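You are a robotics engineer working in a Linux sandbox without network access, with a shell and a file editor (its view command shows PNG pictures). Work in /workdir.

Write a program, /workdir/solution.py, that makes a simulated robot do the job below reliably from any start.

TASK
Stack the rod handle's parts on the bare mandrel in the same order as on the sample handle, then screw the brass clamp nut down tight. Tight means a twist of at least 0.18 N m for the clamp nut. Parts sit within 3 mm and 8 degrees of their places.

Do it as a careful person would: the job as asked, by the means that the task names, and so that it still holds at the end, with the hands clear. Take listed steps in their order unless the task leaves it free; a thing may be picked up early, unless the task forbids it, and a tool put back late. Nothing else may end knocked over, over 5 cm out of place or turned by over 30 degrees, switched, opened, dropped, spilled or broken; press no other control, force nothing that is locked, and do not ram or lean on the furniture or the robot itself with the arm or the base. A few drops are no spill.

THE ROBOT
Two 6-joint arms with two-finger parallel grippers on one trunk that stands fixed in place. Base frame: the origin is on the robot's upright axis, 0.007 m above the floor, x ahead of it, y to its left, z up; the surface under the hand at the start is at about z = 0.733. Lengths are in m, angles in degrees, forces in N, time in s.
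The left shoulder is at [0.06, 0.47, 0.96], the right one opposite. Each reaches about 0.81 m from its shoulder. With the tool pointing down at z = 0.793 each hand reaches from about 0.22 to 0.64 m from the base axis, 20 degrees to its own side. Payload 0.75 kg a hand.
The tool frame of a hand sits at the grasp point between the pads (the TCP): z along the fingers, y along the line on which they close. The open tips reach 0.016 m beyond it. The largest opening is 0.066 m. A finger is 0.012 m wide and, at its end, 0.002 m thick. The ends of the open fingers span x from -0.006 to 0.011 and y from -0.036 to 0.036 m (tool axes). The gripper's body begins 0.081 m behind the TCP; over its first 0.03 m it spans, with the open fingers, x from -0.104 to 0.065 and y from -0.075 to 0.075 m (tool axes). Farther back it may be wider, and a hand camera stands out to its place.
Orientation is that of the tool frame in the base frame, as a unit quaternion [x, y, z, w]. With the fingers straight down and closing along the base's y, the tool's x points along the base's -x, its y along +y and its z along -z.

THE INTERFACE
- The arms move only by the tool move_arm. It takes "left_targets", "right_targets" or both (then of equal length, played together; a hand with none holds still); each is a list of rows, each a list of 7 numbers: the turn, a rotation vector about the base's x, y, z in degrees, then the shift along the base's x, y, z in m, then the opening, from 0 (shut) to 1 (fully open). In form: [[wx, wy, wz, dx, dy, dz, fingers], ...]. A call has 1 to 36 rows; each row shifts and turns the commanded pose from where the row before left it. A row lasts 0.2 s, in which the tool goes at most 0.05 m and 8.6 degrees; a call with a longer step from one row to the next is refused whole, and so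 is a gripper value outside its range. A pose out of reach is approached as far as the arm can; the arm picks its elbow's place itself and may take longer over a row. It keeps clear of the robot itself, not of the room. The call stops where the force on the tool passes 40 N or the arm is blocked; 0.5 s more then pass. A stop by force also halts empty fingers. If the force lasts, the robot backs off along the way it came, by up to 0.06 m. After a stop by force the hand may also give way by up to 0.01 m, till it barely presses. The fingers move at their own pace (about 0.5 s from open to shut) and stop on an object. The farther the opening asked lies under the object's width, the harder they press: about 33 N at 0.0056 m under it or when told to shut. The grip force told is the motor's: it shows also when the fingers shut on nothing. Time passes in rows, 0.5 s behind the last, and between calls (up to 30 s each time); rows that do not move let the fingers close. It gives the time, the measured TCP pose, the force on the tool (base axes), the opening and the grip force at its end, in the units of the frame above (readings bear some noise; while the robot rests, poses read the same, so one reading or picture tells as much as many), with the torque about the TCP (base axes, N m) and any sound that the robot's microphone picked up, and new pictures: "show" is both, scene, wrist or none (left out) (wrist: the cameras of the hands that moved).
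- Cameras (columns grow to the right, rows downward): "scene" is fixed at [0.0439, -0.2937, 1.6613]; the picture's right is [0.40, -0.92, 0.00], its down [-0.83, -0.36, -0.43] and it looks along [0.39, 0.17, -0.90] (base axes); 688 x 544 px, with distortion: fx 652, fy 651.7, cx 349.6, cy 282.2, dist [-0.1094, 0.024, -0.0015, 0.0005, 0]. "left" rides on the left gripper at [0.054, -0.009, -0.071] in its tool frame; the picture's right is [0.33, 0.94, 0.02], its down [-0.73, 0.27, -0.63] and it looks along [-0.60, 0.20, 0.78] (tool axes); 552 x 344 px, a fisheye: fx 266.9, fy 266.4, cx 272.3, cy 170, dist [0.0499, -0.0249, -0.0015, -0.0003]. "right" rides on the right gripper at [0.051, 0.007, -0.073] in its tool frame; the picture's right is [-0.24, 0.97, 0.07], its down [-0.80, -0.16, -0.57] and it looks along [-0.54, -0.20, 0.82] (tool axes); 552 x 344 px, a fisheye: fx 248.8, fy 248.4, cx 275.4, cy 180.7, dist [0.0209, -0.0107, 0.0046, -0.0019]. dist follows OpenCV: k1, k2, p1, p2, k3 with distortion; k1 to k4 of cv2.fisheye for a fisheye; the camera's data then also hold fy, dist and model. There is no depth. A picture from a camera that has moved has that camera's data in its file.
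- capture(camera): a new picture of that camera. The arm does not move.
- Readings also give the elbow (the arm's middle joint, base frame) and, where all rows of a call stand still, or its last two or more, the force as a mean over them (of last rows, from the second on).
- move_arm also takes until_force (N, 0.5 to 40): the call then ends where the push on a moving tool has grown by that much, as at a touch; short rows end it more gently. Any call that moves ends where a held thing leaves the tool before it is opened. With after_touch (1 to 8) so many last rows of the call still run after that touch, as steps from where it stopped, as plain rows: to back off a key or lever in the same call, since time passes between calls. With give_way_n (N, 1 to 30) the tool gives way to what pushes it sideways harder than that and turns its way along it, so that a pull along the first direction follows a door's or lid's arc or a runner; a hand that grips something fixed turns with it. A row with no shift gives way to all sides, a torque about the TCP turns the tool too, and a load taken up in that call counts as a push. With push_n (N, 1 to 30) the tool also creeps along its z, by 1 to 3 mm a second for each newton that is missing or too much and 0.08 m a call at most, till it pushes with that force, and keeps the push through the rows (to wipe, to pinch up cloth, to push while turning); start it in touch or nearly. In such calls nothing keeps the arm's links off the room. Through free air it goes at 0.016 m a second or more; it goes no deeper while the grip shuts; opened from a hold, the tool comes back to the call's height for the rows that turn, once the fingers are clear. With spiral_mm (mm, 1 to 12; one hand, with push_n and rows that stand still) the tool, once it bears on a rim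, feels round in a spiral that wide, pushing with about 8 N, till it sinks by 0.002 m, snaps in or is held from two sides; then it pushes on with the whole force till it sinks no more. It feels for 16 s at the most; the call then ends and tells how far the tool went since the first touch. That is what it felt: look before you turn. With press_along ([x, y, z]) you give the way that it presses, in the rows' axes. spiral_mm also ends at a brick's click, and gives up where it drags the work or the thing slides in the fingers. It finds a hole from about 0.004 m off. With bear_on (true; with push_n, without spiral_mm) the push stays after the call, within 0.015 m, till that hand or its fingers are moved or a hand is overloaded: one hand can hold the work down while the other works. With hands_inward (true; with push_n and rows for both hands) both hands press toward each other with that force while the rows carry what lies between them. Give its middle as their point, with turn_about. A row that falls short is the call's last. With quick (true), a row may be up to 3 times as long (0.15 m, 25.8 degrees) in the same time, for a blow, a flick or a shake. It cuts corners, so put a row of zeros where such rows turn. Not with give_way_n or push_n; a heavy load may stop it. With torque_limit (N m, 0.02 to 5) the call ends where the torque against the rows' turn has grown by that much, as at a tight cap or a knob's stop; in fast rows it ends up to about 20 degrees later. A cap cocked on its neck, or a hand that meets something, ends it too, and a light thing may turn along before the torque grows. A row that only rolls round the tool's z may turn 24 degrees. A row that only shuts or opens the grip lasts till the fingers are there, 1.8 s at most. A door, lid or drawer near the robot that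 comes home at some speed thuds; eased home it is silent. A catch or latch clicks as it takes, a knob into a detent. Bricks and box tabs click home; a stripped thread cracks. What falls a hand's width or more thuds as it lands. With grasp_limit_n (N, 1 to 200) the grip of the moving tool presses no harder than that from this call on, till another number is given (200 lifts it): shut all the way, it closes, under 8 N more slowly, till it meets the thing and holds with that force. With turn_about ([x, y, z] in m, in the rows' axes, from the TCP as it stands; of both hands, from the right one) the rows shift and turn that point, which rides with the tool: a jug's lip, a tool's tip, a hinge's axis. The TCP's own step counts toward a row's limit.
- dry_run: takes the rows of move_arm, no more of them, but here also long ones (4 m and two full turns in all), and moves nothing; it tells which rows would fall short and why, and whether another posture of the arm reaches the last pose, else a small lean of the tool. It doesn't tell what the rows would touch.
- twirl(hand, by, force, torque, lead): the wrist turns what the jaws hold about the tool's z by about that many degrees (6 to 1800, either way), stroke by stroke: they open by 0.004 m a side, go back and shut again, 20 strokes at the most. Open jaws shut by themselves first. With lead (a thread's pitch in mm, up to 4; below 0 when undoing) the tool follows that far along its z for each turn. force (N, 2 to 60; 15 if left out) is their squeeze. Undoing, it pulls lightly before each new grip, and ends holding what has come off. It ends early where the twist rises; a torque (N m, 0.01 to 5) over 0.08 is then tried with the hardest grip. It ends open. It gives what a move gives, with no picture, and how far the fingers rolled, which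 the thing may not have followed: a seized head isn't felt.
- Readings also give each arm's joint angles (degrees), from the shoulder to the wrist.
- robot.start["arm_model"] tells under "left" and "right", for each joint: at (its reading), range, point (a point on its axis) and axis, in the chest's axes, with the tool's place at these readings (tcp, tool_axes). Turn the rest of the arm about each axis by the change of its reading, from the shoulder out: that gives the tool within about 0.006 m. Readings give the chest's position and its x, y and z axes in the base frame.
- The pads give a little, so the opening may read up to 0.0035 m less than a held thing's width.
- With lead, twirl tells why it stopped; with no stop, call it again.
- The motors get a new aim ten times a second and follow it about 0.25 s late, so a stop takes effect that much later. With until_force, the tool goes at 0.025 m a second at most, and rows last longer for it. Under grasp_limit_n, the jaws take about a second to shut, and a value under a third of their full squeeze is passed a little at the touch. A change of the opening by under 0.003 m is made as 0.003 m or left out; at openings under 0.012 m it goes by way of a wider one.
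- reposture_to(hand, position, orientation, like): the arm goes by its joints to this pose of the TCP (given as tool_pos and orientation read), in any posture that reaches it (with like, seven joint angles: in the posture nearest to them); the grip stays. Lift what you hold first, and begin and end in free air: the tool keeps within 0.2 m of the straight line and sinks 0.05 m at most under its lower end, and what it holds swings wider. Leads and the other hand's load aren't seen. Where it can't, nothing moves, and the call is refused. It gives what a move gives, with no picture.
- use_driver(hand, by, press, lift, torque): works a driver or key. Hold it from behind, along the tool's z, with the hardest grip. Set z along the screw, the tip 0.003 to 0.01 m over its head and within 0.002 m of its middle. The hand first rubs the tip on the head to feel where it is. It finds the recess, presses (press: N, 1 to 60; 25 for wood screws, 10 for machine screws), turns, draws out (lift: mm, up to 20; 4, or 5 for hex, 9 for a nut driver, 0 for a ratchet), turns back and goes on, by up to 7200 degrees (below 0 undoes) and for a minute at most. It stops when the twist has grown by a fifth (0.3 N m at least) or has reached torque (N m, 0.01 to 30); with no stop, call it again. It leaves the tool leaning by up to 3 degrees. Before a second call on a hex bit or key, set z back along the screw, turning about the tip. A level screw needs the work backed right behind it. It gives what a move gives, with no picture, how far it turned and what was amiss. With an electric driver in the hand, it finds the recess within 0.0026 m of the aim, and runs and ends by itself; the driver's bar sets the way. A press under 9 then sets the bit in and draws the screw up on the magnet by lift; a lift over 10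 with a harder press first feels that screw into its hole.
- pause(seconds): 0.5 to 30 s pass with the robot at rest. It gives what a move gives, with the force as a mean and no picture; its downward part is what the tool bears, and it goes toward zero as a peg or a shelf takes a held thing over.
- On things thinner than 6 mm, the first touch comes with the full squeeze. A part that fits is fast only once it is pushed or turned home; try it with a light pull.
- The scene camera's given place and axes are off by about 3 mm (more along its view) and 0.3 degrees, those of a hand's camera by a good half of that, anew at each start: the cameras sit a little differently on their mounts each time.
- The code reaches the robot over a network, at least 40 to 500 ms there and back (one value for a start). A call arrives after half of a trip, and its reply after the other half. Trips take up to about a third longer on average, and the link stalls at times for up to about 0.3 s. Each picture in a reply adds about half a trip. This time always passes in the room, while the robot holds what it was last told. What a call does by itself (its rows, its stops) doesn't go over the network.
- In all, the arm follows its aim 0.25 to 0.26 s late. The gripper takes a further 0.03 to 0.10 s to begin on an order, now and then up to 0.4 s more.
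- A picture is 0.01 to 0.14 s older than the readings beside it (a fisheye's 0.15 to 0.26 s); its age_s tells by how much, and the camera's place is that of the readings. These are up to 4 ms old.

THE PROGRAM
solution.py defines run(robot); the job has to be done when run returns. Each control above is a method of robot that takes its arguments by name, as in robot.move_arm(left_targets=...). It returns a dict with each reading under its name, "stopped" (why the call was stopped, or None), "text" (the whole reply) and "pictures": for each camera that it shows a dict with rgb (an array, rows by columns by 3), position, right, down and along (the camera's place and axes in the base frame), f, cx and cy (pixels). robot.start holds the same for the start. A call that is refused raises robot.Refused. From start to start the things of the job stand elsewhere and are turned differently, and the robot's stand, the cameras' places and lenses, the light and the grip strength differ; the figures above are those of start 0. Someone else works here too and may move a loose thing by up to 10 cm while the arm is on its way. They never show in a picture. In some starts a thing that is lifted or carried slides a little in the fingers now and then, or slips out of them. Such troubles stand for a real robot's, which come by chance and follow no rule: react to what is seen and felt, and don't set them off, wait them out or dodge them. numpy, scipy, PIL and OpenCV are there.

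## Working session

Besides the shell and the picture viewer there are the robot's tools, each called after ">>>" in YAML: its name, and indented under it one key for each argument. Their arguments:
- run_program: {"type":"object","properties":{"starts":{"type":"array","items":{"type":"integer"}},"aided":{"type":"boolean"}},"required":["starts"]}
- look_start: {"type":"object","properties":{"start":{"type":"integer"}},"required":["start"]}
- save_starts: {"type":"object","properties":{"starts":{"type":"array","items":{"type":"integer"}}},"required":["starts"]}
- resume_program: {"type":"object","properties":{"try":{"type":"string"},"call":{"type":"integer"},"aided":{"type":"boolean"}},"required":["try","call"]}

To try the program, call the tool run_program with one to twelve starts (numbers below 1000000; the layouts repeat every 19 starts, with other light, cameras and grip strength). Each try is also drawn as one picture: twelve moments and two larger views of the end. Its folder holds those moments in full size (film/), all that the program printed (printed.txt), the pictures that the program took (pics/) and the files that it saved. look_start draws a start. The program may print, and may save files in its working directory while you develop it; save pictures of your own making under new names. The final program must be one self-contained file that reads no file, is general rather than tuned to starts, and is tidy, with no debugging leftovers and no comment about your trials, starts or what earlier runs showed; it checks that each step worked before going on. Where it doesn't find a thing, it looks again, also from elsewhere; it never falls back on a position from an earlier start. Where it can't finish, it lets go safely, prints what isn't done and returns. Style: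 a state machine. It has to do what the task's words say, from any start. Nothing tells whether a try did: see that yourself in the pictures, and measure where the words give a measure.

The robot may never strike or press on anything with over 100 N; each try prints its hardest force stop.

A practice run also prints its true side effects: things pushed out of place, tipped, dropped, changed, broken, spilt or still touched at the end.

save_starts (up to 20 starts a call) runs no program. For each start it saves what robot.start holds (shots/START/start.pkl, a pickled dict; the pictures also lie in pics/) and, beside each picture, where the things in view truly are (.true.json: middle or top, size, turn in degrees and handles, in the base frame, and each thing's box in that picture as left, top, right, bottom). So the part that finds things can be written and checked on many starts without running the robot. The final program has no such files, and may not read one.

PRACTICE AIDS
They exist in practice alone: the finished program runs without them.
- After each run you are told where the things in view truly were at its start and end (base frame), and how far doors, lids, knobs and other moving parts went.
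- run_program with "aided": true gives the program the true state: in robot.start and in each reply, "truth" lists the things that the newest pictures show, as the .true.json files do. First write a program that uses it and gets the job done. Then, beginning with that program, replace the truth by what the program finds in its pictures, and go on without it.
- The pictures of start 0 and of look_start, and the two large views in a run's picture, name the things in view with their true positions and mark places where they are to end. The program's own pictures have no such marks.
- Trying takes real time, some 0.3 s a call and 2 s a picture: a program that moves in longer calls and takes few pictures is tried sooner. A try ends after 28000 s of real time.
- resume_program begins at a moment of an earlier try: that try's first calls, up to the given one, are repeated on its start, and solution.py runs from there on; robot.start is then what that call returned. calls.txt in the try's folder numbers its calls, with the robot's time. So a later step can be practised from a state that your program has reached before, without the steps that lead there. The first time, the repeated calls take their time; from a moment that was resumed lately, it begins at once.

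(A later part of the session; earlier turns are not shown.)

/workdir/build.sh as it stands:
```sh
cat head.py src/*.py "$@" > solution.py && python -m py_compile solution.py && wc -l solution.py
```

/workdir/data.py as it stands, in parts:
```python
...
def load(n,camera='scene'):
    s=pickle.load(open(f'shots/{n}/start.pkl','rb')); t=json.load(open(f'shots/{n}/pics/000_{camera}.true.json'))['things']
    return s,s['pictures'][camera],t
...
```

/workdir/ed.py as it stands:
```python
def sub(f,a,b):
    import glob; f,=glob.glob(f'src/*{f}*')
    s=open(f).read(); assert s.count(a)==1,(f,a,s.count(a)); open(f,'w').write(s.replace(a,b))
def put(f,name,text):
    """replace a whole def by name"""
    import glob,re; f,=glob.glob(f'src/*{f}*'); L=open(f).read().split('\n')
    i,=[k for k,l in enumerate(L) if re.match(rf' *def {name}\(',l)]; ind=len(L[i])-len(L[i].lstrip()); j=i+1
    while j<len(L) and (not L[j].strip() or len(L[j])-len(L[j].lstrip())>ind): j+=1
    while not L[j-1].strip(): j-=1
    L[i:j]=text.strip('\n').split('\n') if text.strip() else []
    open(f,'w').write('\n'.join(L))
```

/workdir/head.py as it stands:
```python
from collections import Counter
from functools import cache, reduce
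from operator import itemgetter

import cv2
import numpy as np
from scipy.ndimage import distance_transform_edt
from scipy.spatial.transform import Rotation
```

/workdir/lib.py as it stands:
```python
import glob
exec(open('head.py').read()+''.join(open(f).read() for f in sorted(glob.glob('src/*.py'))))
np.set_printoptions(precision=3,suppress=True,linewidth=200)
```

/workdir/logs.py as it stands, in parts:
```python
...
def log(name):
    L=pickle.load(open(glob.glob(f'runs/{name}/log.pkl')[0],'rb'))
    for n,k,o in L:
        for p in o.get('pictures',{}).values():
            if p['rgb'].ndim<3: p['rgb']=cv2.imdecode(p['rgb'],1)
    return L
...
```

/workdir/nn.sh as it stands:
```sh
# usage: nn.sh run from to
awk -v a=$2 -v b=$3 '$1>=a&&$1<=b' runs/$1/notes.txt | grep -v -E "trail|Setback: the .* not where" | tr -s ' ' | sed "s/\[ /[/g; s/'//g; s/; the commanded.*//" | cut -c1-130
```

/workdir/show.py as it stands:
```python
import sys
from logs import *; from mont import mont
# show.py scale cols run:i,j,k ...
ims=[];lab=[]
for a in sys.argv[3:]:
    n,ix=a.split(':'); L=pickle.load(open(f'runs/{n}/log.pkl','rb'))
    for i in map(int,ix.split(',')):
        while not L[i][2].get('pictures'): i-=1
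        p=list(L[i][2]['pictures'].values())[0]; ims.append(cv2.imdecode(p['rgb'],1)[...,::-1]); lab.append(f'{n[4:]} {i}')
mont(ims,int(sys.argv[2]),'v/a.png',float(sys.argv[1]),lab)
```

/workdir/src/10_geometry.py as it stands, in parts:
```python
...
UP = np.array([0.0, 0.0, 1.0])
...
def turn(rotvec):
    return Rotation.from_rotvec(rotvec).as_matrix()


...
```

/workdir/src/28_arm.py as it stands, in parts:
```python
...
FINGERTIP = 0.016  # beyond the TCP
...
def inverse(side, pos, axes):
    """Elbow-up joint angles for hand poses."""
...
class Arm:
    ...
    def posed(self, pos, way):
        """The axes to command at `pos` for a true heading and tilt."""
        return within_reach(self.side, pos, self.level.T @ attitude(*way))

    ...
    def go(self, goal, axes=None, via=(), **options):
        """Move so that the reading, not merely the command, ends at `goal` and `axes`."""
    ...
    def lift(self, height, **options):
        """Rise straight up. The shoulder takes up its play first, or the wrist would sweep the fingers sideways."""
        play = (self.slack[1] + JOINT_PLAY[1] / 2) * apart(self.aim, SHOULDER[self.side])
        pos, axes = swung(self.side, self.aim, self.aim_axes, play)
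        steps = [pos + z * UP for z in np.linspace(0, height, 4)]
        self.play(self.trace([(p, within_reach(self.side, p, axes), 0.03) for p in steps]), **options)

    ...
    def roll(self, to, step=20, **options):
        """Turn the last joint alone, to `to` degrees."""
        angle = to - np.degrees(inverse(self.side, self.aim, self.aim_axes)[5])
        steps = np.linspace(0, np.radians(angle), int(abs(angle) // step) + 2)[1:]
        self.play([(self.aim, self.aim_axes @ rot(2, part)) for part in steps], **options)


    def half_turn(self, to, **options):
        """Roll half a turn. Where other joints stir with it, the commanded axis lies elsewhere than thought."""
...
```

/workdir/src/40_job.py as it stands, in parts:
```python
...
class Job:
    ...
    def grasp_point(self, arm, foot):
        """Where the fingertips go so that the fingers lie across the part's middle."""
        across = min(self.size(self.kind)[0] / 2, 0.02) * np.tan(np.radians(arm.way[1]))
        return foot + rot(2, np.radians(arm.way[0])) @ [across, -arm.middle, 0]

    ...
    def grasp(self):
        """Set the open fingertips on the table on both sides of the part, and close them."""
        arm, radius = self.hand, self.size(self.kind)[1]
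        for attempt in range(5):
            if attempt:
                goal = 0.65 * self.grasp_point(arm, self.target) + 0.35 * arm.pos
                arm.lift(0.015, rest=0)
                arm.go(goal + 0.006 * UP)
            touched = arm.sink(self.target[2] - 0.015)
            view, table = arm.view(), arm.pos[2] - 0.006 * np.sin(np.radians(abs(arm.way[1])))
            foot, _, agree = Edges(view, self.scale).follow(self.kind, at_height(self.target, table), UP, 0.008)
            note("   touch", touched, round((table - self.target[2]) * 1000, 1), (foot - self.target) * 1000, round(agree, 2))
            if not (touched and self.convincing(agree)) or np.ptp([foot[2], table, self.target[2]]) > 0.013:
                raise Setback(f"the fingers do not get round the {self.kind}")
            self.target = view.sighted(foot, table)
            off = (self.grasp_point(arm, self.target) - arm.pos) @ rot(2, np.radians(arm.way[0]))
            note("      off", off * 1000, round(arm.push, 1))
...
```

```bash
cd /workdir && sh nn.sh 035_start13 286 318 && cat logs.py | head -30 && python - <<'EOF'
import pickle,numpy as np
np.set_printoptions(precision=1,suppress=True,linewidth=200)
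L=pickle.load(open('runs/035_start13/log.pkl','rb'))
for i in range(289,318):
    n,k,o=L[i]
    print(i,np.array(o['left_tool_pos'])*1000,np.array(o['left_force']),np.array(o['left_joint angles']),o['left_grip_width'],list(o['pictures']))
EOF
```

```text
286 red ring left [217.1 227.1] [-165. 20.] 0.006 0.027
287 part [8.4 9.1 -111. ] dz 3 [0. -0.] 0.95 0.47
287 kinds {red : 0.47}
288 part [-2.7 -5. -44.4] dz -8 [1.4 0.5] 0.96 0.9
288 kinds {red : 0.81}
294 touch True 3.8 [0.3 0.5 0.8] 0.87
294 off [-2.9 -3.6 -2.1] -0.3
299 touch True -0.2 [-2.7 -1.7 -2.7] 0.84
299 off [-2.8 4. -2.1] 5.4
304 touch True 0.4 [-2.4 -1.9 -2.8] 0.83
304 off [-3.1 3.7 -2.1] 5.7
309 touch True 0.4 [-2.7 -1.9 -3.3] 0.81
309 off [-2.8 3.2 -2.1] 8.6
314 touch True 0.6 [-3.3 -3.3 -3.7] 0.87
314 off [-1.1 3.7 -2.1] 9.7
315 Setback: stopped in row 1 (left hand): the force on the tool passed its limit at 40 N (the readings
318 red ring left [216.1 217. ] [-196. 20.] 0.001 0.027
import pickle,glob
import cv2
def log(name):
    L=pickle.load(open(glob.glob(f'runs/{name}/log.pkl')[0],'rb'))
    for n,k,o in L:
        for p in o.get('pictures',{}).values():
            if p['rgb'].ndim<3: p['rgb']=cv2.imdecode(p['rgb'],1)
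    return L
def pics(L,cams=('left','right')):
    return [(i,c,p,o) for i,(n,k,o) in enumerate(L) if i for c,p in o.get('pictures',{}).items() if c in cams]
def truth(o):
    t=o['truth']; return t['things'] if isinstance(t,dict) else t
import numpy as np
from scipy.spatial.transform import Rotation as _R
def tipof(o,c): return np.array(o[c+'_tool_pos'])+0.016*_R.from_quat(o[c+'_orientation']).as_matrix()[:,2]
def nearest(o,c): return min((t for t in truth(o) if 'size' in t),key=lambda t:np.linalg.norm((t['centre']-tipof(o,c))[:2]))
def exact(name):
    """log with the lossless pictures"""
    import os
    L=pickle.load(open(f'runs/{name}/log.pkl','rb'))
    for c in ('scene','left','right'):
        fs=sorted(glob.glob(f'runs/{name}/pics/*_{c}.png'),key=lambda f:int(os.path.basename(f).split('_')[0]))
        ps=[o['pictures'][c] for n,k,o in L if c in o.get('pictures',{})]
        if len(fs)!=len(ps): print('count',c,len(fs),len(ps))
        for j,p in enumerate(ps): p['rgb']=np.ascontiguousarray(cv2.imread(fs[j])[...,::-1]) if j<len(fs) else cv2.imdecode(p['rgb'],1)
    return L
289 [226.4 230.8 757.3] [-1.9  2.8  3. ] [  43.8   25.2    0.   125.7   24.2   44.4 -140.6] 0.0413 []
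290 [226.2 230.8 755.3] [-2.4  3.2  2.5] [  43.8   25.6    0.   125.7   24.3   44.2 -140.8] 0.0413 []
291 [226.7 230.4 752.7] [-1.7  2.3  2.4] [  43.8   26.1    0.   125.5   24.5   43.8 -141.1] 0.0413 []
292 [226.8 230.3 751.3] [-1.1  3.1  3.3] [  43.8   26.3    0.   125.5   24.7   43.6 -141.2] 0.0413 []
293 [226.8 230.3 750.8] [-3.7  5.4  7.4] [  43.8   26.4    0.   125.5   24.7   43.4 -141.4] 0.0411 []
294 [227.1 229.  750.8] [-0.7  2.1 -1.6] [  43.8   26.5    0.   125.4   25.1   43.4 -141.9] 0.0413 ['left']
295 [231.1 226.3 767. ] [-0.7 -0.8 -3.8] [  43.8   23.6    0.   125.2   23.9   45.3 -140.3] 0.0413 []
296 [224.2 236.2 753.2] [ 1.2 -1.5  2.7] [  43.3   24.2    0.   128.9   26.6   39.9 -144.7] 0.0413 []
297 [224.1 236.8 751.1] [ 0.9 -1.2  3.1] [  43.3   24.6    0.   128.9   26.7   39.6 -145. ] 0.0413 []
298 [224.3 236.5 750.9] [ 0.9  1.8 10.9] [  43.3   24.6    0.   128.9   26.9   39.5 -145. ] 0.0419 []
299 [224.3 236.6 750.8] [ 2.  -1.1  5.2] [  43.2   24.6    0.   129.    26.9   39.5 -145. ] 0.0416 ['left']
300 [228.  234.2 766.4] [ 1.9 -2.6 -3.6] [  43.2   21.6    0.   129.    25.7   41.1 -143.6] 0.0413 []
301 [224.3 237.3 752.8] [ 1.3 -0.6  1.9] [  43.2   23.2    0.   130.8   28.5   37.  -147.2] 0.0413 []
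302 [224.1 237.2 751.3] [1.6 0.9 5.3] [  43.2   23.5    0.   130.8   28.6   36.8 -147.2] 0.0416 []
303 [224.1 237.1 751.3] [ 0.8  2.5 12. ] [  43.2   23.5    0.   130.8   28.7   36.8 -147.2] 0.0416 []
304 [224.2 237.  751.3] [0.7 1.2 4.8] [  43.1   23.5    0.   130.9   28.9   36.8 -147.3] 0.0419 ['left']
305 [227.3 234.7 766.5] [ 2.  -1.9 -4.5] [  43.1   20.5    0.   130.9   27.5   38.4 -145.6] 0.0413 []
306 [224.5 236.9 754. ] [ 0.5 -0.9  2.4] [  43.1   22.1    0.   132.5   30.6   34.5 -149.6] 0.0413 []
307 [224.5 237.3 751.9] [0.5 0.  7.4] [  43.    22.5    0.   132.5   31.    34.2 -150. ] 0.0416 []
308 [224.6 237.2 751.8] [ 1.6  2.8 13.3] [  43.    22.5    0.   132.5   31.    34.1 -150. ] 0.0419 []
309 [224.6 237.4 751.8] [-1.3  0.9  5.6] [  43.    22.5    0.   132.6   31.2   34.  -150. ] 0.0416 ['left']
310 [227.6 235.2 767.6] [ 1.5 -1.9 -3.6] [  43.    19.3    0.   132.6   29.3   35.8 -148.4] 0.0413 []
311 [226.  238.8 753.5] [ 0.4 -0.3  2.6] [  42.7   21.3    0.   134.2   33.1   31.8 -153.4] 0.0413 []
312 [225.7 238.6 752.4] [1.  0.5 6.3] [  42.7   21.6    0.   134.2   33.5   31.5 -153.5] 0.0416 []
313 [225.9 238.4 752.4] [-0.7  5.  17.4] [  42.6   21.6    0.   134.2   33.7   31.5 -153.7] 0.0421 []
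314 [225.9 238.5 752.4] [-0.4  2.   9.1] [  42.6   21.5    0.   134.4   34.    31.2 -153.9] 0.0419 ['left']
315 [228.1 237.4 755.7] [-1.2  0.6  2.5] [  42.6   20.7    0.   134.6   34.1   30.9 -154.1] 0.0239 ['left']
316 [226.7 238.  811.7] [-1.   0.1 -2.9] [  42.6    9.9    0.   134.    26.2   41.2 -144.1] 0.0 []
317 [ 241.1  537.2 1078.9] [ 0.  -0.7  3.5] [-18.7 -30.8   0.  115.   -1.7  96.7 -19.3] 0.0 []
```

```bash
cd /workdir && python - <<'EOF'
import pickle,numpy as np
from scipy.spatial.transform import Rotation as R
np.set_printoptions(precision=2,suppress=True,linewidth=200)
L=pickle.load(open('runs/035_start13/log.pkl','rb'))
for i in (287,288,289,294,295,296,301,306,311,315):
    n,k,o=L[i]
    A=R.from_quat(o['left_orientation']).as_matrix()
    t=np.array(k['left_targets']).sum(0)
    print(i,t[:3],t[3:6]*1000,A[:,2],np.array(o['left_elbow']),[l[:150] for l in o['text'].split('\n') if not l.startswith(('left','right','chest','time_s'))])
print(L[0][2]['arm_model']['left'].keys() if isinstance(L[0][2]['arm_model']['left'],dict) else '')
print([j['range'] for j in L[0][2]['arm_model']['left']['joints']])
EOF
python show.py 0.9 3 035_start13:294,304,314
```

```text
287 [ -17.    -0.8 -164.8] [ -17.65 -311.48 -217.1 ] [-0.36 -0.08 -0.93] [0.13 0.4  1.25] []
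288 [0. 0. 0.] [  7.38  11.55 -77.61] [-0.36 -0.08 -0.93] [0.18 0.37 1.22] []
289 [ 0.7  -0.94 -0.06] [ -0.97 -10.55 -30.57] [-0.35 -0.06 -0.93] [0.19 0.34 1.21] []
294 [-0.95 -0.99  0.  ] [ 3.7  -3.55  6.98] [-0.35 -0.07 -0.93] [0.2  0.34 1.2 ] []
295 [-0.71 -0.74 -0.  ] [ 2.68 -2.58 20.29] [-0.34 -0.08 -0.94] [0.19 0.35 1.21] []
296 [0. 0. 0.] [-11.39  16.11 -24.71] [-0.32 -0.1  -0.94] [0.19 0.35 1.21] []
301 [0. 0. 0.] [ -7.09   6.18 -22.63] [-0.29 -0.12 -0.95] [0.19 0.35 1.21] []
306 [0. 0. 0.] [ -5.73   6.79 -22.24] [-0.26 -0.15 -0.95] [0.18 0.36 1.22] []
311 [0. 0. 0.] [ -6.09   7.13 -22.84] [-0.23 -0.18 -0.96] [0.18 0.36 1.22] []
315 [0. 0. 0.] [0. 0. 0.] [-0.22 -0.19 -0.96] [0.18 0.36 1.22] ['stops so far: 1, the hardest at 40 N', 'stopped in row 1 (left hand): the force on the tool passed its limit at 40 N (the readings are from after the stop); the commanded pose is now the mea']
dict_keys(['at', 'range', 'point', 'axis', 'slides', 'tcp', 'tool_axes'])Traceback (most recent call last):
  File "<stdin>", line 11, in <module>
KeyError: 'joints'
```

View /workdir/v/a.png

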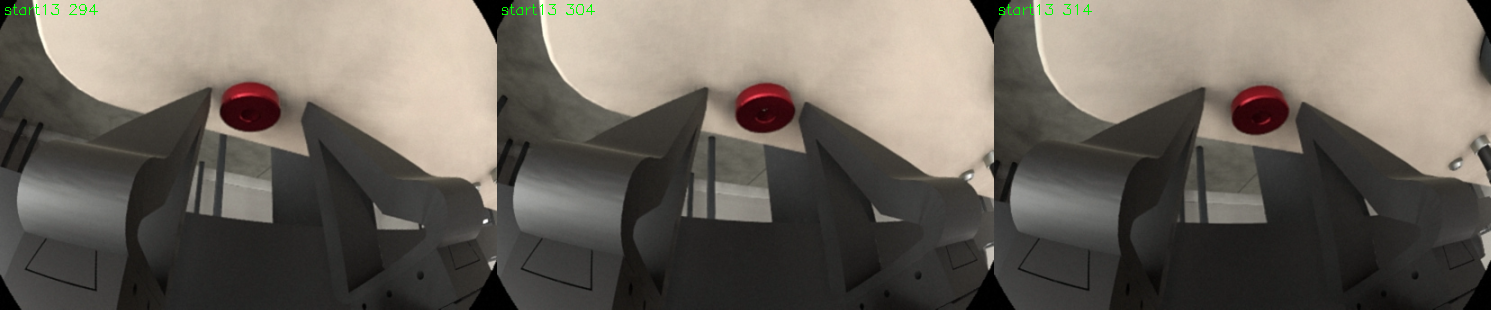

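```bash
cd /workdir && python - <<'EOF'
from lib import *
import pickle
np.set_printoptions(precision=1,suppress=True,linewidth=200)
L=pickle.load(open('runs/035_start13/log.pkl','rb'))
print(L[0][2]['arm_model']['left']['range'])
S=pickle.load(open('runs/035_start13/snaps.pkl','rb'))
k0=[k for k in S if k[0]==286][0]; a=S[k0]['arms']['left']
axes=a['aim_axes']; tcp=a['aim']-FINGERTIP*axes[:,2]
for i in range(287,316):
    n,k,o=L[i]
    for t in np.array(k['left_targets']):
        axes=turn(np.radians(t[:3]))@axes; tcp=tcp+t[3:6]
    q=np.degrees(inverse('left',tcp+FINGERTIP*axes[:,2],axes))
    m=np.delete(o['left_joint angles'],2)*[-1,1,1,-1,1,-1]
    if i in(287,288,289,294,295,296,300,301,306,311,314): print(i,tcp*1000,np.array(o['left_tool_pos'])*1000,q,m-q)
EOF
```

```text
[[-175.0, 175.0], [-104.0, 70.0], [0.0, 0.0], [2.0, 178.0], [-175.0, 175.0], [-105.0, 126.0], [-175.0, 175.0]]
287 [222.7 228.4 858.9] [223.4 226.8 866.6] [-44.1   8.4 124.2 -20.3  60.8 133. ] [ 0.1 -0.4 -1.3  0.2  2.2 -0.7]
288 [230.1 240.  781.3] [229.8 237.3 789.1] [-41.7  20.3 127.2 -23.5  47.4 141.6] [-0.1 -0.8 -0.9  0.3  2.3 -1. ]
289 [229.1 229.4 750.7] [226.4 230.8 757.3] [-43.8  26.1 125.8 -24.8  42.4 141.6] [ 0.  -0.9 -0.1  0.6  2.  -1. ]
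294 [232.8 225.9 749.7] [227.1 229.  750.8] [-43.8  26.2 125.6 -25.4  41.2 142.4] [ 0.   0.3 -0.2  0.3  2.2 -0.5]
295 [235.5 223.3 770. ] [231.1 226.3 767. ] [-43.8  22.5 125.7 -24.2  43.5 140.8] [ 0.   1.1 -0.5  0.3  1.8 -0.5]
296 [224.1 239.4 745.3] [224.2 236.2 753.2] [-43.2  25.2 129.8 -27.3  37.6 145.8] [-0.1 -1.  -0.9  0.7  2.3 -1.1]
300 [230.6 233.3 768.1] [228.  234.2 766.4] [-43.2  20.7 129.8 -26.2  39.5 144.3] [-0.   0.9 -0.8  0.5  1.6 -0.7]
301 [223.5 239.5 745.5] [224.3 237.3 752.8] [-43.2  24.2 131.6 -29.5  34.8 148.3] [ 0.  -1.  -0.8  1.   2.2 -1.1]
306 [224.3 240.2 746. ] [224.5 236.9 754. ] [-43.   23.2 133.4 -31.8  32.1 151.4] [-0.1 -1.1 -0.9  1.2  2.4 -1.8]
311 [224.7 241.2 746. ] [226.  238.8 753.5] [-42.8  22.4 135.2 -34.9  29.3 155.2] [ 0.1 -1.1 -1.   1.8  2.5 -1.8]
314 [228.6 237.6 748.9] [225.9 238.5 752.4] [-42.8  21.8 135.1 -35.7  28.7 156.1] [ 0.2 -0.3 -0.7  1.7  2.5 -2.2]
```

```bash
cd /workdir && cat > e51.py <<'EOF'
from ed import *
sub('job','''                goal = 0.65 * self.grasp_point(arm, self.target) + 0.35 * arm.pos
                arm.lift(0.015, rest=0)
                arm.go(goal + 0.006 * UP)
''','''                goal = (goal if attempt > 1 else arm.pos) + 0.65 * (self.grasp_point(arm, self.target) - arm.pos)
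                goal[2] = arm.pos[2] + 0.006
                arm.lift(0.015, rest=0)
                arm.go(goal, arm.posed(goal, arm.way))
''')
sub('arm','''for part in steps], **options)


''','''for part in steps], **options)

''')
EOF
python e51.py && sh build.sh dev.py exp.py && sh nn.sh 035_start27 128 150
```

```text
1558 solution.py
133 STOPPED [1.7 0.2 -0.2] drop 2.8
134 held [1.8 0.6 1.5] [-2.2 2.2] 0.85 0.0255
134 tip [-0.2 0.9 0. ] [2.4 -2.2 0. ] False 0.5
140 STOPPED [0.8 -1.1 0.2] drop 2.8
141 held [2.2 0.3 1.2] [-1.8 2.6] 0.82 0.0255
141 tip [-2.1 1.4 0. ] [3.8 -4.3 0. ] False 0.32
142 put down [290. 60.] [53. 0.]
```

>>> run_program:
  starts: [14,19,20,21,24,26,29,33]
  aided: true

```text
start 14: the program ran to its end; ended at 2824 s after 1430 calls; force stops 0; side effects: none; picture: runs/036_start14/film.png
truly, at the start (base frame, m): mandrel stand middle [0.372, 0.097, 0.856], turned -68.0 degrees; butt ring middle [0.49, 0.124, 0.748], turned -50.0 degrees; trim ring middle [0.328, 0.195, 0.745], turned 110.0 degrees; long cork grip middle [0.336, -0.102, 0.764], turned -143.0 degrees; burl ring middle [0.383, -0.061, 0.747], turned -5.0 degrees; trim ring middle [0.39, -0.18, 0.745], turned 51.0 degrees; rod reel seat middle [0.257, -0.074, 0.77], turned -174.0 degrees; trim ring middle [0.341, -0.248, 0.745], turned -143.0 degrees; short cork grip middle [0.358, -0.011, 0.754], turned -43.0 degrees; burl ring middle [0.284, -0.021, 0.747], turned -102.0 degrees; winding check middle [0.292, 0.166, 0.746], turned -174.0 degrees; clamp nut middle [0.423, -0.01, 0.749], turned 143.0 degrees; lid middle [0.492, 0.039, 0.951], turned -75.0 degrees; water bottle middle [0.492, 0.039, 0.848], turned -75.0 degrees; soaking tub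 middle [0.547, -0.093, 0.779], turned -88.0 degrees; sample rod handle middle [0.4, 0.201, 0.858], turned -88.0 degrees
truly, at the end (base frame, m): mandrel stand middle [0.378, 0.096, 0.856], turned -88.0 degrees; butt ring middle [0.379, 0.095, 0.769], turned -166.0 degrees; trim ring middle [0.378, 0.096, 0.908], turned -54.0 degrees; long cork grip middle [0.378, 0.096, 0.806], turned 152.0 degrees; burl ring middle [0.378, 0.096, 0.943], turned 103.0 degrees; trim ring middle [0.378, 0.095, 0.844], turned -146.0 degrees; rod reel seat middle [0.379, 0.096, 0.876], turned 110.0 degrees; trim ring middle [0.378, 0.095, 0.779], turned 34.0 degrees; short cork grip middle [0.378, 0.096, 0.925], turned 12.0 degrees; burl ring middle [0.378, 0.096, 0.834], turned -56.0 degrees; winding check middle [0.379, 0.096, 0.953], turned -143.0 degrees; clamp nut middle [0.378, 0.096, 0.965], turned 20.0 degrees; take-up spool middle [0.55, -0.611, 0.825], turned -18.0 degrees; motor shaft middle [0.564, -0.567, 0.825], turned to -0.0 degrees (shut 0.0, open 360.0); sample rod handle middle [0.365, 0.223, 0.858], turned -94.0 degrees
truly, parts that move: power switch turns from -12 (shut) to 12 (open) degrees: 12 at the start, 12 to 12 on the way, 12 at the end; motor shaft turns from 0 (shut) to 360 (open) degrees: -0 at the start, -0 to -0 on the way, -0 at the end
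19 Setback: the butt ring is not where it was
28 Setback: the butt ring is not where it was
54 Setback: the fingers do not get round the butt ring
739 Setback: the blue ring does not go on
1393 Setback: the nut is not in sight
1428 tighten [0.0, 0.09, 0.18, 0.15, 0.17, 0.21, 0.21, 0.13, 0.22, 0.24, 0.24, 0.28, 0.29] -18.4
1430 Done: the handle is stacked and the nut is tight.

start 19: the program ran to its end; ended at 2649 s after 1528 calls; force stops 0; side effects: none; picture: runs/036_start19/film.png
truly, at the start (base frame, m): mandrel stand middle [0.412, -0.026, 0.845], turned -83.0 degrees; butt ring middle [0.222, -0.181, 0.739], turned -4.0 degrees; trim ring middle [0.259, 0.012, 0.737], turned 38.0 degrees; long cork grip middle [0.342, -0.15, 0.755], turned -107.0 degrees; burl ring middle [0.437, -0.159, 0.738], turned 164.0 degrees; trim ring middle [0.332, -0.299, 0.737], turned 5.0 degrees; rod reel seat middle [0.389, -0.217, 0.761], turned 69.0 degrees; trim ring middle [0.331, -0.247, 0.737], turned -32.0 degrees; short cork grip middle [0.28, 0.068, 0.745], turned 4.0 degrees; burl ring middle [0.269, 0.115, 0.738], turned 107.0 degrees; winding check middle [0.323, 0.004, 0.737], turned -147.0 degrees; clamp nut middle [0.312, -0.053, 0.74], turned -22.0 degrees; lid middle [0.541, -0.097, 0.943], turned -94.0 degrees; sample rod handle middle [0.409, 0.091, 0.847], turned -101.0 degrees; water bottle middle [0.541, -0.097, 0.839], turned -94.0 degrees; soaking tub middle [0.538, -0.231, 0.768], turned -96.0 degrees
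truly, at the end (base frame, m): mandrel stand middle [0.412, -0.025, 0.845], turned -82.0 degrees; butt ring middle [0.413, -0.025, 0.76], turned -46.0 degrees; trim ring middle [0.412, -0.025, 0.896], turned -43.0 degrees; long cork grip middle [0.412, -0.025, 0.796], turned 36.0 degrees; burl ring middle [0.412, -0.025, 0.824], turned 128.0 degrees; trim ring middle [0.412, -0.025, 0.833], turned -163.0 degrees; rod reel seat middle [0.412, -0.025, 0.864], turned 49.0 degrees; trim ring middle [0.412, -0.025, 0.77], turned -49.0 degrees; short cork grip middle [0.412, -0.025, 0.912], turned -80.0 degrees; burl ring middle [0.412, -0.025, 0.929], turned -72.0 degrees; winding check middle [0.412, -0.025, 0.94], turned -23.0 degrees; clamp nut middle [0.285, -0.138, 0.74], turned 27.0 degrees; power switch middle [0.54, -0.562, 0.835], turned to 12.0 degrees (shut -12.0, open 12.0); motor shaft middle [0.488, -0.702, 0.817], turned to -0.0 degrees (shut 0.0, open 360.0); take-up spool middle [0.467, -0.744, 0.817], turned -26.0 degrees; speed dial middle [0.572, -0.572, 0.834], turned to 0.0 degrees (shut 0.0, open 240.0)
truly, parts that move: power switch turns from -12 (shut) to 12 (open) degrees: 12 at the start, 12 to 12 on the way, 12 at the end; motor shaft turns from 0 (shut) to 360 (open) degrees: -0 at the start, -0 to -0 on the way, -0 at the end; speed dial turns from 0 (shut) to 240 (open) degrees: 0 at the start, 0 to 0 on the way, 0 at the end; drag knob turns from 0 (shut) to 240 (open) degrees: 120 at the start, 120 to 120 on the way, 120 at the end
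162 Setback: the butt ring does not go on
725 Setback: stopped in row 4 (right hand): the held thing left the tool; the comma
816 Setback: the clamp nut does not go on
841 Setback: the stand is not where it was
865 Setback: the stand is not where it was
890 Setback: the stand is not where it was
1030 Setback: the clamp nut does not go on
1054 Setback: the stand is not where it was
1193 Setback: the clamp nut does not go on
1221 Setback: the stand is not where it was
1229 Setback: the stand is not where it was
1335 Setback: the clamp nut does not go on
1486 Setback: the clamp nut does not go on
1515 Setback: the stand is not where it was
1523 Setback: the stand is not where it was
1526 Setback: out of reach
1528 Not done: still to be put on the mandrel: clamp nut
1528 Not done: the nut is not tight.

start 20: the program crashed; ended at 1171 s after 782 calls; force stops 0; side effects: none; picture: runs/036_start20/film.png
truly, at the start (base frame, m): mandrel stand middle [0.495, -0.031, 0.851], turned -100.0 degrees; butt ring middle [0.403, -0.186, 0.745], turned 86.0 degrees; trim ring middle [0.416, 0.036, 0.743], turned -79.0 degrees; long cork grip middle [0.374, -0.03, 0.761], turned -119.0 degrees; burl ring middle [0.414, -0.073, 0.744], turned -5.0 degrees; trim ring middle [0.399, -0.286, 0.743], turned -75.0 degrees; rod reel seat middle [0.453, -0.29, 0.767], turned -1.0 degrees; trim ring middle [0.453, -0.131, 0.743], turned 85.0 degrees; short cork grip middle [0.48, 0.049, 0.751], turned -9.0 degrees; burl ring middle [0.457, -0.187, 0.744], turned -167.0 degrees; winding check middle [0.524, -0.181, 0.744], turned -33.0 degrees; clamp nut middle [0.346, -0.112, 0.746], turned -76.0 degrees; sample rod handle middle [0.531, 0.113, 0.853],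 turned -87.0 degrees; lid middle [0.608, -0.029, 0.949], turned -99.0 degrees; water bottle middle [0.608, -0.029, 0.845], turned -99.0 degrees; spooler plug middle [0.683, 0.056, 0.801], turned -92.0 degrees
truly, at the end (base frame, m): mandrel stand middle [0.496, -0.031, 0.851], turned -100.0 degrees; butt ring middle [0.495, -0.031, 0.766], turned 99.0 degrees; trim ring middle [0.495, -0.031, 0.902], turned -60.0 degrees; long cork grip middle [0.495, -0.031, 0.802], turned -68.0 degrees; burl ring middle [0.495, -0.031, 0.935], turned -44.0 degrees; trim ring middle [0.495, -0.031, 0.839], turned -1.0 degrees; rod reel seat middle [0.495, -0.031, 0.87], turned 164.0 degrees; trim ring middle [0.496, -0.031, 0.776], turned 43.0 degrees; short cork grip middle [0.495, -0.031, 0.917], turned -136.0 degrees; burl ring middle [0.495, -0.031, 0.829], turned -32.0 degrees; winding check middle [0.495, -0.031, 0.945], turned 0.0 degrees; lid middle [0.608, -0.029, 0.949], turned -99.0 degrees; water bottle middle [0.608, -0.029, 0.845], turned -99.0 degrees; soaking tub middle [0.66, -0.194, 0.774], turned -92.0 degrees; spooler plug middle [0.683, 0.056, 0.801], turned -92.0 degrees; mains cord middle [0.846, -0.073, 0.752]
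truly, parts that move: power switch turns from -12 (shut) to 12 (open) degrees: 12 at the start, 12 to 12 on the way, 12 at the end; jog button slides from 0 (shut) to 4 (open) mm: -0 at the start, -0 to -0 on the way, -0 at the end
756 Setback: the clamp nut does not go on
774 Setback: the stand is not where it was
Traceback (most recent call last):
  File "solution.py", line 1553, in run
    try: state=state()
               ~~~~~^^
  File "solution.py", line 1101, in inspect_mandrel
    view, edges = self.look(arm, tip)
                  ~~~~~~~~~^^^^^^^^^^
  File "solution.py", line 914, in look
    view.balance(grid(at_height(around, self.table), 0.08, 0.004))
    ~~~~~~~~~~~~^^^^^^^^^^^^^^^^^^^^^^^^^^^^^^^^^^^^^^^^^^^^^^^^^^
  File "solution.py", line 194, in balance
    seen = seen[seen[:, 0] > np.percentile(seen[seen[:, 0] > 0, 0], 90) - 0.35]
                             ~~~~~~~~~~~~~^^^^^^^^^^^^^^^^^^^^^^^^^^^^^
IndexError: index -1 is out of bounds for axis 0 with size 0

start 21: the program ran to its end; ended at 2592 s after 1423 calls; force stops 0; side effects: none; picture: runs/036_start21/film.png
truly, at the start (base frame, m): mandrel stand middle [0.291, 0.022, 0.843], turned -55.0 degrees; butt ring middle [0.321, 0.192, 0.737], turned 96.0 degrees; trim ring middle [0.202, -0.009, 0.734], turned 155.0 degrees; long cork grip middle [0.399, -0.223, 0.753], turned 8.0 degrees; burl ring middle [0.346, -0.211, 0.736], turned 38.0 degrees; trim ring middle [0.396, 0.006, 0.734], turned -174.0 degrees; rod reel seat middle [0.342, -0.068, 0.758], turned 106.0 degrees; trim ring middle [0.276, -0.171, 0.734], turned 116.0 degrees; short cork grip middle [0.248, 0.175, 0.742], turned 125.0 degrees; burl ring middle [0.313, -0.129, 0.736], turned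 -115.0 degrees; winding check middle [0.328, 0.234, 0.735], turned -33.0 degrees; clamp nut middle [0.405, -0.089, 0.737], turned 160.0 degrees; lid middle [0.465, 0.068, 0.94], turned -45.0 degrees; water bottle middle [0.465, 0.068, 0.837], turned -45.0 degrees; sample rod handle middle [0.393, 0.184, 0.845], turned -95.0 degrees; spooler plug middle [0.534, 0.163, 0.792], turned -88.0 degrees
truly, at the end (base frame, m): mandrel stand middle [0.293, 0.024, 0.843], turned -67.0 degrees; butt ring middle [0.293, 0.024, 0.757], turned -8.0 degrees; trim ring middle [0.293, 0.024, 0.894], turned -123.0 degrees; long cork grip middle [0.293, 0.024, 0.794], turned 42.0 degrees; burl ring middle [0.293, 0.024, 0.928], turned 76.0 degrees; trim ring middle [0.293, 0.024, 0.831], turned 174.0 degrees; rod reel seat middle [0.293, 0.024, 0.863], turned 160.0 degrees; trim ring middle [0.293, 0.024, 0.767], turned 177.0 degrees; short cork grip middle [0.293, 0.024, 0.91], turned 85.0 degrees; burl ring middle [0.293, 0.024, 0.822], turned 161.0 degrees; winding check middle [0.293, 0.024, 0.938], turned 79.0 degrees; clamp nut middle [0.293, 0.024, 0.95], turned 24.0 degrees; take-up spool middle [0.53, -0.605, 0.814], turned -18.0 degrees; motor shaft middle [0.545, -0.561, 0.814], turned to -0.0 degrees (shut 0.0, open 360.0)
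truly, parts that move: power switch turns from -12 (shut) to 12 (open) degrees: 12 at the start, 12 to 12 on the way, 12 at the end; jog button slides from 0 (shut) to 4 (open) mm: -0 at the start, -0 to -0 on the way, -0 at the end; speed dial turns from 0 (shut) to 240 (open) degrees: 0 at the start, 0 to 0 on the way, 0 at the end; drag knob turns from 0 (shut) to 240 (open) degrees: 120 at the start, 120 to 120 on the way, 120 at the end; run switch turns from -22 (shut) to 22 (open) degrees: -22 at the start, -22 to -22 on the way, -22 at the end; line guide slides from -50 (shut) to 36 (open) mm: 0 at the start, 0 to 0 on the way, 0 at the end; motor shaft turns from 0 (shut) to 360 (open) degrees: -0 at the start, -0 to -0 on the way, -0 at the end
93 Setback: the blue ring is not where it was
955 Setback: the winding check has slipped
1020 Setback: the winding check sits askew in the fingers
1075 Setback: the winding check sits askew in the fingers
1387 tighten [0.0, 0.11, 0.15, 0.15, 0.19, 0.18, 0.18, 0.1, 0.07, 0.13, 0.19, 0.23, 0.25, 0.28, 0.22, 0.21, 0.19] -10.3
1421 tighten [0.0, 0.11, 0.1, 0.13, 0.16, 0.25, 0.29, 0.28] -9.9
1423 Done: the handle is stacked and the nut is tight.

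start 24: the program ran to its end; ended at 1644 s after 1013 calls; force stops 0; side effects: none; picture: runs/036_start24/film.png
truly, at the start (base frame, m): mandrel stand middle [0.445, 0.085, 0.845], turned -88.0 degrees; butt ring middle [0.357, 0.129, 0.739], turned -90.0 degrees; trim ring middle [0.332, 0.245, 0.737], turned -132.0 degrees; long cork grip middle [0.494, -0.076, 0.755], turned -145.0 degrees; burl ring middle [0.316, 0.098, 0.738], turned 60.0 degrees; trim ring middle [0.502, -0.132, 0.737], turned -14.0 degrees; rod reel seat middle [0.334, -0.202, 0.761], turned -134.0 degrees; trim ring middle [0.328, 0.044, 0.737], turned -38.0 degrees; short cork grip middle [0.36, 0.005, 0.745], turned 12.0 degrees; burl ring middle [0.387, -0.081, 0.738], turned -167.0 degrees; winding check middle [0.332, -0.058, 0.737], turned 144.0 degrees; clamp nut middle [0.452, -0.06, 0.74], turned -98.0 degrees; sample rod handle middle [0.462, 0.199, 0.846], turned -98.0 degrees; lid middle [0.62, 0.094, 0.943], turned -26.0 degrees; water bottle middle [0.62, 0.094, 0.839], turned -26.0 degrees; soaking tub middle [0.63, -0.049, 0.769], turned -84.0 degrees
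truly, at the end (base frame, m): mandrel stand middle [0.449, 0.089, 0.845], turned -113.0 degrees; butt ring middle [0.449, 0.089, 0.76], turned -149.0 degrees; trim ring middle [0.449, 0.089, 0.77], turned -122.0 degrees; long cork grip middle [0.449, 0.089, 0.796], turned 134.0 degrees; burl ring middle [0.449, 0.089, 0.824], turned -172.0 degrees; trim ring middle [0.449, 0.089, 0.833], turned -145.0 degrees; rod reel seat middle [0.449, 0.089, 0.864], turned -111.0 degrees; trim ring middle [0.449, 0.089, 0.896], turned -79.0 degrees; short cork grip middle [0.449, 0.089, 0.912], turned 62.0 degrees; burl ring middle [0.449, 0.089, 0.929], turned -44.0 degrees; winding check middle [0.449, 0.089, 0.939], turned 111.0 degrees; clamp nut middle [0.449, 0.089, 0.951], turned 52.0 degrees
truly, parts that move: power switch turns from -12 (shut) to 12 (open) degrees: 12 at the start, 12 to 12 on the way, 12 at the end; jog button slides from 0 (shut) to 4 (open) mm: -0 at the start, -0 to -0 on the way, -0 at the end
678 Setback: the winding check sits askew in the fingers
700 Setback: the winding check is not where it was
986 tighten [0.0, 0.13, 0.13, 0.14, 0.15, 0.17, 0.22, 0.24, 0.26, 0.31, 0.25, 0.25, 0.17, 0.18, 0.18, 0.17, 0.26] -12.1
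1011 tighten [0.0, 0.24, 0.3, 0.27, 0.29] -12.3
1013 Done: the handle is stacked and the nut is tight.

start 26: the program ran to its end; ended at 1685 s after 1092 calls; force stops 0; side effects: none; picture: runs/036_start26/film.png
truly, at the start (base frame, m): mandrel stand middle [0.428, -0.012, 0.859], turned -84.0 degrees; butt ring middle [0.261, -0.008, 0.751], turned -162.0 degrees; trim ring middle [0.458, -0.115, 0.748], turned -72.0 degrees; long cork grip middle [0.438, -0.264, 0.767], turned -30.0 degrees; burl ring middle [0.356, 0.059, 0.75], turned -177.0 degrees; trim ring middle [0.409, -0.15, 0.748], turned -169.0 degrees; rod reel seat middle [0.319, -0.036, 0.773], turned 80.0 degrees; trim ring middle [0.438, -0.182, 0.748], turned -142.0 degrees; short cork grip middle [0.288, -0.178, 0.757], turned -169.0 degrees; burl ring middle [0.3, 0.063, 0.75], turned 5.0 degrees; winding check middle [0.297, -0.252, 0.749], turned 3.0 degrees; clamp nut middle [0.316, -0.107, 0.752], turned 165.0 degrees; lid middle [0.566, -0.051, 0.954], turned -99.0 degrees; sample rod handle middle [0.475, 0.088, 0.86], turned -82.0 degrees; water bottle middle [0.566, -0.051, 0.851], turned -99.0 degrees; soaking tub middle [0.564, -0.193, 0.782], turned -90.0 degrees
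truly, at the end (base frame, m): mandrel stand middle [0.431, 0.001, 0.859], turned -119.0 degrees; butt ring middle [0.431, 0.001, 0.772], turned 24.0 degrees; trim ring middle [0.431, 0.001, 0.911], turned -18.0 degrees; long cork grip middle [0.431, 0.001, 0.809], turned -118.0 degrees; burl ring middle [0.431, 0.001, 0.945], turned 160.0 degrees; trim ring middle [0.431, 0.001, 0.847], turned 83.0 degrees; rod reel seat middle [0.431, 0.001, 0.879], turned 46.0 degrees; trim ring middle [0.431, 0.001, 0.782], turned -174.0 degrees; short cork grip middle [0.431, 0.001, 0.927], turned 109.0 degrees; burl ring middle [0.431, 0.001, 0.837], turned -52.0 degrees; winding check middle [0.431, 0.001, 0.955], turned -76.0 degrees; clamp nut middle [0.431, 0.001, 0.967], turned 48.0 degrees; motor shaft middle [0.563, -0.667, 0.828], turned to -0.0 degrees (shut 0.0, open 360.0); power switch middle [0.601, -0.522, 0.847], turned to 12.0 degrees (shut -12.0, open 12.0); take-up spool middle [0.547, -0.711, 0.828], turned -20.0 degrees
truly, parts that move: motor shaft turns from 0 (shut) to 360 (open) degrees: -0 at the start, -0 to -0 on the way, -0 at the end; power switch turns from -12 (shut) to 12 (open) degrees: 12 at the start, 12 to 12 on the way, 12 at the end; jog button slides from 0 (shut) to 4 (open) mm: -0 at the start, -0 to -0 on the way, -0 at the end
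17 Setback: the butt ring is not where it was
108 Setback: the blue ring sits askew in the fingers
977 tighten [0.0, 0.08, 0.14, 0.13, 0.13, 0.17, 0.21, 0.22, 0.23, 0.21, 0.13, 0.19, 0.09, 0.13, 0.19, 0.26, 0.16] -14.3
1019 tighten [0.0, 0.24, 0.21, 0.16, 0.18, 0.14, 0.11, 0.11, 0.08, 0.17, 0.25, 0.19, 0.19, 0.18, 0.11, 0.09, 0.12] -14.6
1064 tighten [0.0, 0.17, 0.21, 0.24, 0.18, 0.2, 0.13, 0.11, 0.03, 0.1, 0.09, 0.21, 0.21, 0.18, 0.14, 0.11, 0.15] -14.7
1090 tighten [0.0, 0.09, 0.14, 0.27, 0.22, 0.21, 0.22, 0.16, 0.13, 0.06, 0.1, 0.11, 0.24, 0.15, 0.09, 0.21, 0.26] -14.5
1092 Done: the handle is stacked and the nut is tight.

start 29: the program ran to its end; ended at 2688 s after 1642 calls; force stops 0; side effects: none; picture: runs/036_start29/film.png
truly, at the start (base frame, m): mandrel stand middle [0.268, -0.17, 0.86], turned 179.0 degrees; butt ring middle [0.245, 0.068, 0.748], turned 139.0 degrees; trim ring middle [0.2, 0.023, 0.745], turned 144.0 degrees; long cork grip middle [0.377, -0.158, 0.765], turned 80.0 degrees; burl ring middle [0.31, 0.124, 0.747], turned -41.0 degrees; trim ring middle [0.363, -0.052, 0.745], turned 5.0 degrees; rod reel seat middle [0.365, 0.036, 0.771], turned 70.0 degrees; trim ring middle [0.275, 0.034, 0.745], turned -176.0 degrees; short cork grip middle [0.239, 0.217, 0.754], turned 41.0 degrees; burl ring middle [0.266, -0.014, 0.747], turned 94.0 degrees; winding check middle [0.363, 0.089, 0.746], turned -47.0 degrees; clamp nut middle [0.214, -0.037, 0.749], turned -28.0 degrees; lid middle [0.511, 0.075, 0.951], turned -109.0 degrees; power switch middle [0.527, -0.408, 0.844], turned to 12.0 degrees (shut -12.0, open 12.0); water bottle middle [0.511, 0.075, 0.848], turned -109.0 degrees; speed dial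 middle [0.559, -0.416, 0.842], turned to 0.0 degrees (shut 0.0, open 240.0)
truly, at the end (base frame, m): mandrel stand middle [0.281, -0.168, 0.86], turned 117.0 degrees; butt ring middle [0.281, -0.168, 0.77], turned 55.0 degrees; trim ring middle [0.281, -0.168, 0.913], turned -10.0 degrees; long cork grip middle [0.281, -0.167, 0.808], turned -7.0 degrees; burl ring middle [0.281, -0.168, 0.949], turned -108.0 degrees; trim ring middle [0.281, -0.167, 0.847], turned -74.0 degrees; rod reel seat middle [0.281, -0.168, 0.88], turned 84.0 degrees; trim ring middle [0.281, -0.168, 0.781], turned 152.0 degrees; short cork grip middle [0.281, -0.168, 0.93], turned 107.0 degrees; burl ring middle [0.281, -0.167, 0.837], turned 50.0 degrees; clamp nut middle [0.281, -0.168, 0.972], turned 136.0 degrees; take-up spool middle [0.46, -0.592, 0.825], turned -24.0 degrees; motor shaft middle [0.479, -0.55, 0.825], turned to -0.0 degrees (shut 0.0, open 360.0); line guide middle [0.551, -0.565, 0.843], slid to 0.0 (shut -0.05, open 0.036); power switch middle [0.527, -0.408, 0.844], turned to 12.0 degrees (shut -12.0, open 12.0); speed dial middle [0.559, -0.416, 0.842], turned to 0.0 degrees (shut 0.0, open 240.0)
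truly, parts that move: power switch turns from -12 (shut) to 12 (open) degrees: 12 at the start, 12 to 12 on the way, 12 at the end; speed dial turns from 0 (shut) to 240 (open) degrees: 0 at the start, 0 to 0 on the way, 0 at the end; drag knob turns from 0 (shut) to 240 (open) degrees: 120 at the start, 120 to 120 on the way, 120 at the end; motor shaft turns from 0 (shut) to 360 (open) degrees: -0 at the start, -0 to -0 on the way, -0 at the end; line guide slides from -50 (shut) to 36 (open) mm: 0 at the start, 0 to 0 on the way, 0 at the end; jog button slides from 0 (shut) to 4 (open) mm: -0 at the start, -0 to -0 on the way, -0 at the end; run switch turns from -22 (shut) to 22 (open) degrees: -22 at the start, -22 to -22 on the way, -22 at the end
506 Setback: the short cork is not where it was
928 tighten [0.0, 0.08, 0.13, 0.14, 0.21, 0.17, 0.26, 0.3, 0.3] -8.5
928 Setback: the nut is not down tight
984 tighten [0.0, 0.29, 0.29, 0.22, 0.12, 0.12, 0.11, 0.23, 0.29, 0.26, 0.23, 0.22, 0.23, 0.13, 0.15, 0.28, 0.26] -9.1
1005 tighten [0.0, 0.26, 0.32, 0.33] -8.8
1005 Setback: the nut is not down tight
1057 tighten [0.0, 0.13, 0.13, 0.17, 0.25, 0.25, 0.29, 0.18, 0.31, 0.11, 0.23, 0.14, 0.18, 0.13, 0.23, 0.22, 0.25] -8.6
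1077 tighten [0.0, 0.1, 0.24, 0.31, 0.3] -8.6
1077 Setback: the nut is not down tight
1146 tighten [0.0, 0.12, 0.22, 0.26, 0.28, 0.23, 0.21, 0.18, 0.16, 0.23, 0.28, 0.31] -8.6
1146 Setback: the nut is not down tight
1189 tighten [0.0, 0.1, 0.16, 0.2, 0.33, 0.25, 0.24] -8.6
1189 Setback: the nut is not down tight
1233 tighten [0.0, 0.09, 0.04, 0.16, 0.22, 0.31, 0.31] -8.6
1233 Setback: the nut is not down tight
1286 tighten [0.0, 0.22, 0.18, 0.08, 0.12, 0.24, 0.29, 0.27, 0.24, 0.22, 0.17, 0.15, 0.22, 0.23, 0.31, 0.34] -8.5
1286 Setback: the nut is not down tight
1333 tighten [0.0, 0.14, 0.25, 0.21, 0.22, 0.1, 0.12, 0.2, 0.24, 0.33, 0.29] -8.9
1333 Setback: the nut is not down tight
1374 tighten [0.0, 0.24, 0.4, 0.37] -8.9
1374 Setback: the nut is not down tight
1419 tighten [0.0, 0.15, 0.3, 0.31, 0.3] -8.8
1419 Setback: the nut is not down tight
1471 tighten [0.0, 0.13, 0.22, 0.34, 0.33] -8.8
1471 Setback: the nut is not down tight
1513 tighten [0.0, 0.09, 0.16, 0.32, 0.34] -8.7
1513 Setback: the nut is not down tight
1554 tighten [0.0, 0.12, 0.12, 0.23, 0.28, 0.35] -8.8
1554 Setback: the nut is not down tight
1598 tighten [0.0, 0.22, 0.26, 0.22, 0.14, 0.14, 0.22, 0.27, 0.34] -8.7
1598 Setback: the nut is not down tight
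1639 tighten [0.0, 0.29, 0.25, 0.22, 0.18, 0.15, 0.13, 0.18, 0.3, 0.34] -8.5
1639 Setback: the nut is not down tight
1642 Not done: the nut is not tight.

start 33: the program ran to its end; ended at 1766 s after 887 calls; force stops 0; side effects: none; picture: runs/036_start33/film.png
truly, at the start (base frame, m): mandrel stand middle [0.372, 0.097, 0.856], turned -68.0 degrees; butt ring middle [0.49, 0.124, 0.748], turned -50.0 degrees; trim ring middle [0.328, 0.195, 0.745], turned 110.0 degrees; long cork grip middle [0.336, -0.102, 0.764], turned -143.0 degrees; burl ring middle [0.383, -0.061, 0.747], turned -5.0 degrees; trim ring middle [0.39, -0.18, 0.745], turned 51.0 degrees; rod reel seat middle [0.257, -0.074, 0.77], turned -174.0 degrees; trim ring middle [0.341, -0.248, 0.745], turned -143.0 degrees; short cork grip middle [0.358, -0.011, 0.754], turned -43.0 degrees; burl ring middle [0.284, -0.021, 0.747], turned -102.0 degrees; winding check middle [0.292, 0.166, 0.746], turned -174.0 degrees; clamp nut middle [0.423, -0.01, 0.749], turned 143.0 degrees; lid middle [0.492, 0.039, 0.951], turned -75.0 degrees; sample rod handle middle [0.4, 0.201, 0.858], turned -88.0 degrees; water bottle middle [0.492, 0.039, 0.848], turned -75.0 degrees; spooler plug middle [0.552, 0.157, 0.803], turned -88.0 degrees
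truly, at the end (base frame, m): mandrel stand middle [0.372, 0.094, 0.856], turned -102.0 degrees; butt ring middle [0.371, 0.094, 0.769], turned 160.0 degrees; trim ring middle [0.371, 0.094, 0.908], turned 78.0 degrees; long cork grip middle [0.371, 0.094, 0.806], turned 64.0 degrees; burl ring middle [0.371, 0.094, 0.943], turned -2.0 degrees; trim ring middle [0.371, 0.094, 0.844], turned -177.0 degrees; rod reel seat middle [0.371, 0.094, 0.876], turned 88.0 degrees; trim ring middle [0.372, 0.094, 0.779], turned 146.0 degrees; short cork grip middle [0.371, 0.094, 0.925], turned -64.0 degrees; burl ring middle [0.371, 0.094, 0.834], turned -62.0 degrees; winding check middle [0.371, 0.094, 0.953], turned -159.0 degrees; clamp nut middle [0.372, 0.094, 0.965], turned 99.0 degrees; take-up spool middle [0.55, -0.611, 0.825], turned -18.0 degrees; motor shaft middle [0.564, -0.567, 0.825], turned to -0.0 degrees (shut 0.0, open 360.0); power switch middle [0.596, -0.42, 0.844], turned to 12.0 degrees (shut -12.0, open 12.0)
truly, parts that move: power switch turns from -12 (shut) to 12 (open) degrees: 12 at the start, 12 to 12 on the way, 12 at the end; speed dial turns from 0 (shut) to 240 (open) degrees: 0 at the start, 0 to 0 on the way, 0 at the end; motor shaft turns from 0 (shut) to 360 (open) degrees: -0 at the start, -0 to -0 on the way, -0 at the end
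96 Setback: the blue ring is not where it was
885 tighten [0.0, 0.1, 0.14, 0.16, 0.15, 0.18, 0.23, 0.22, 0.26, 0.34] -15.0
887 Done: the handle is stacked and the nut is tight.
```

```bash
cd /workdir && sh nn.sh 036_start20 660 782 | cut -c1-110 | grep -v held | head -70
```

```text
665 touch True 4.1 [0.8 -0.1 1.1] 0.92
665 off [-1.4 2.6 -2.2] 2.0
668 tip [0.6 -0.4 0. ] [-9.9 6.3 -0. ] False 0.82
677 STOPPED [-0.3 -1.2 -1. ] drop 7.7
678 tip [-0.4 -0.1 -0. ] [0. 0. 0.] True 0.85
694 STOPPED [1.1 -0.7 -2.9] drop 7.7
695 SLID [-1. 0.1 0.5]
695 tip [-0.3 0.2 0. ] [14. 7.8 -0. ] False 0.83
705 STOPPED [0.9 0.3 -0.7] drop 7.5
706 tip [0.4 0.4 -0. ] [-0. 0. -0.] False 0.83
713 STOPPED [-0.1 0.5 -0.4] drop 7.4
714 tip [0.3 0.1 0. ] [0. -0. -0.] False 0.82
718 STOPPED [-0.1 -1.7 0.1] drop 7.0
719 tip [-0.8 -0.5 0. ] [-0. 0. -0.] False 0.82
726 STOPPED [1.9 -1.8 -0.2] drop 7.0
727 tip [0.8 0.4 0. ] [0. -0. -0.] False 0.83
735 STOPPED [-1.2 -0.4 0. ] drop 6.8
736 tip [-0.2 0.1 -0. ] [-0. 0. -0.] False 0.82
742 STOPPED [-0.2 -3.7 -0.1] drop 6.8
743 tip [-0.1 -0.4 -0. ] [0. 0. 0.] True 0.83
749 STOPPED [3.3 0.3 -0.2] drop 6.8
750 tip [0. 0.2 -0. ] [2.3 -5.9 0. ] False 0.8
756 STOPPED [-0.3 0.5 -0.4] drop 6.8
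756 Setback: the clamp nut does not go on
757 put down [410. -140.] [103. 21.]
779 search 0.48 -0.15 []
```

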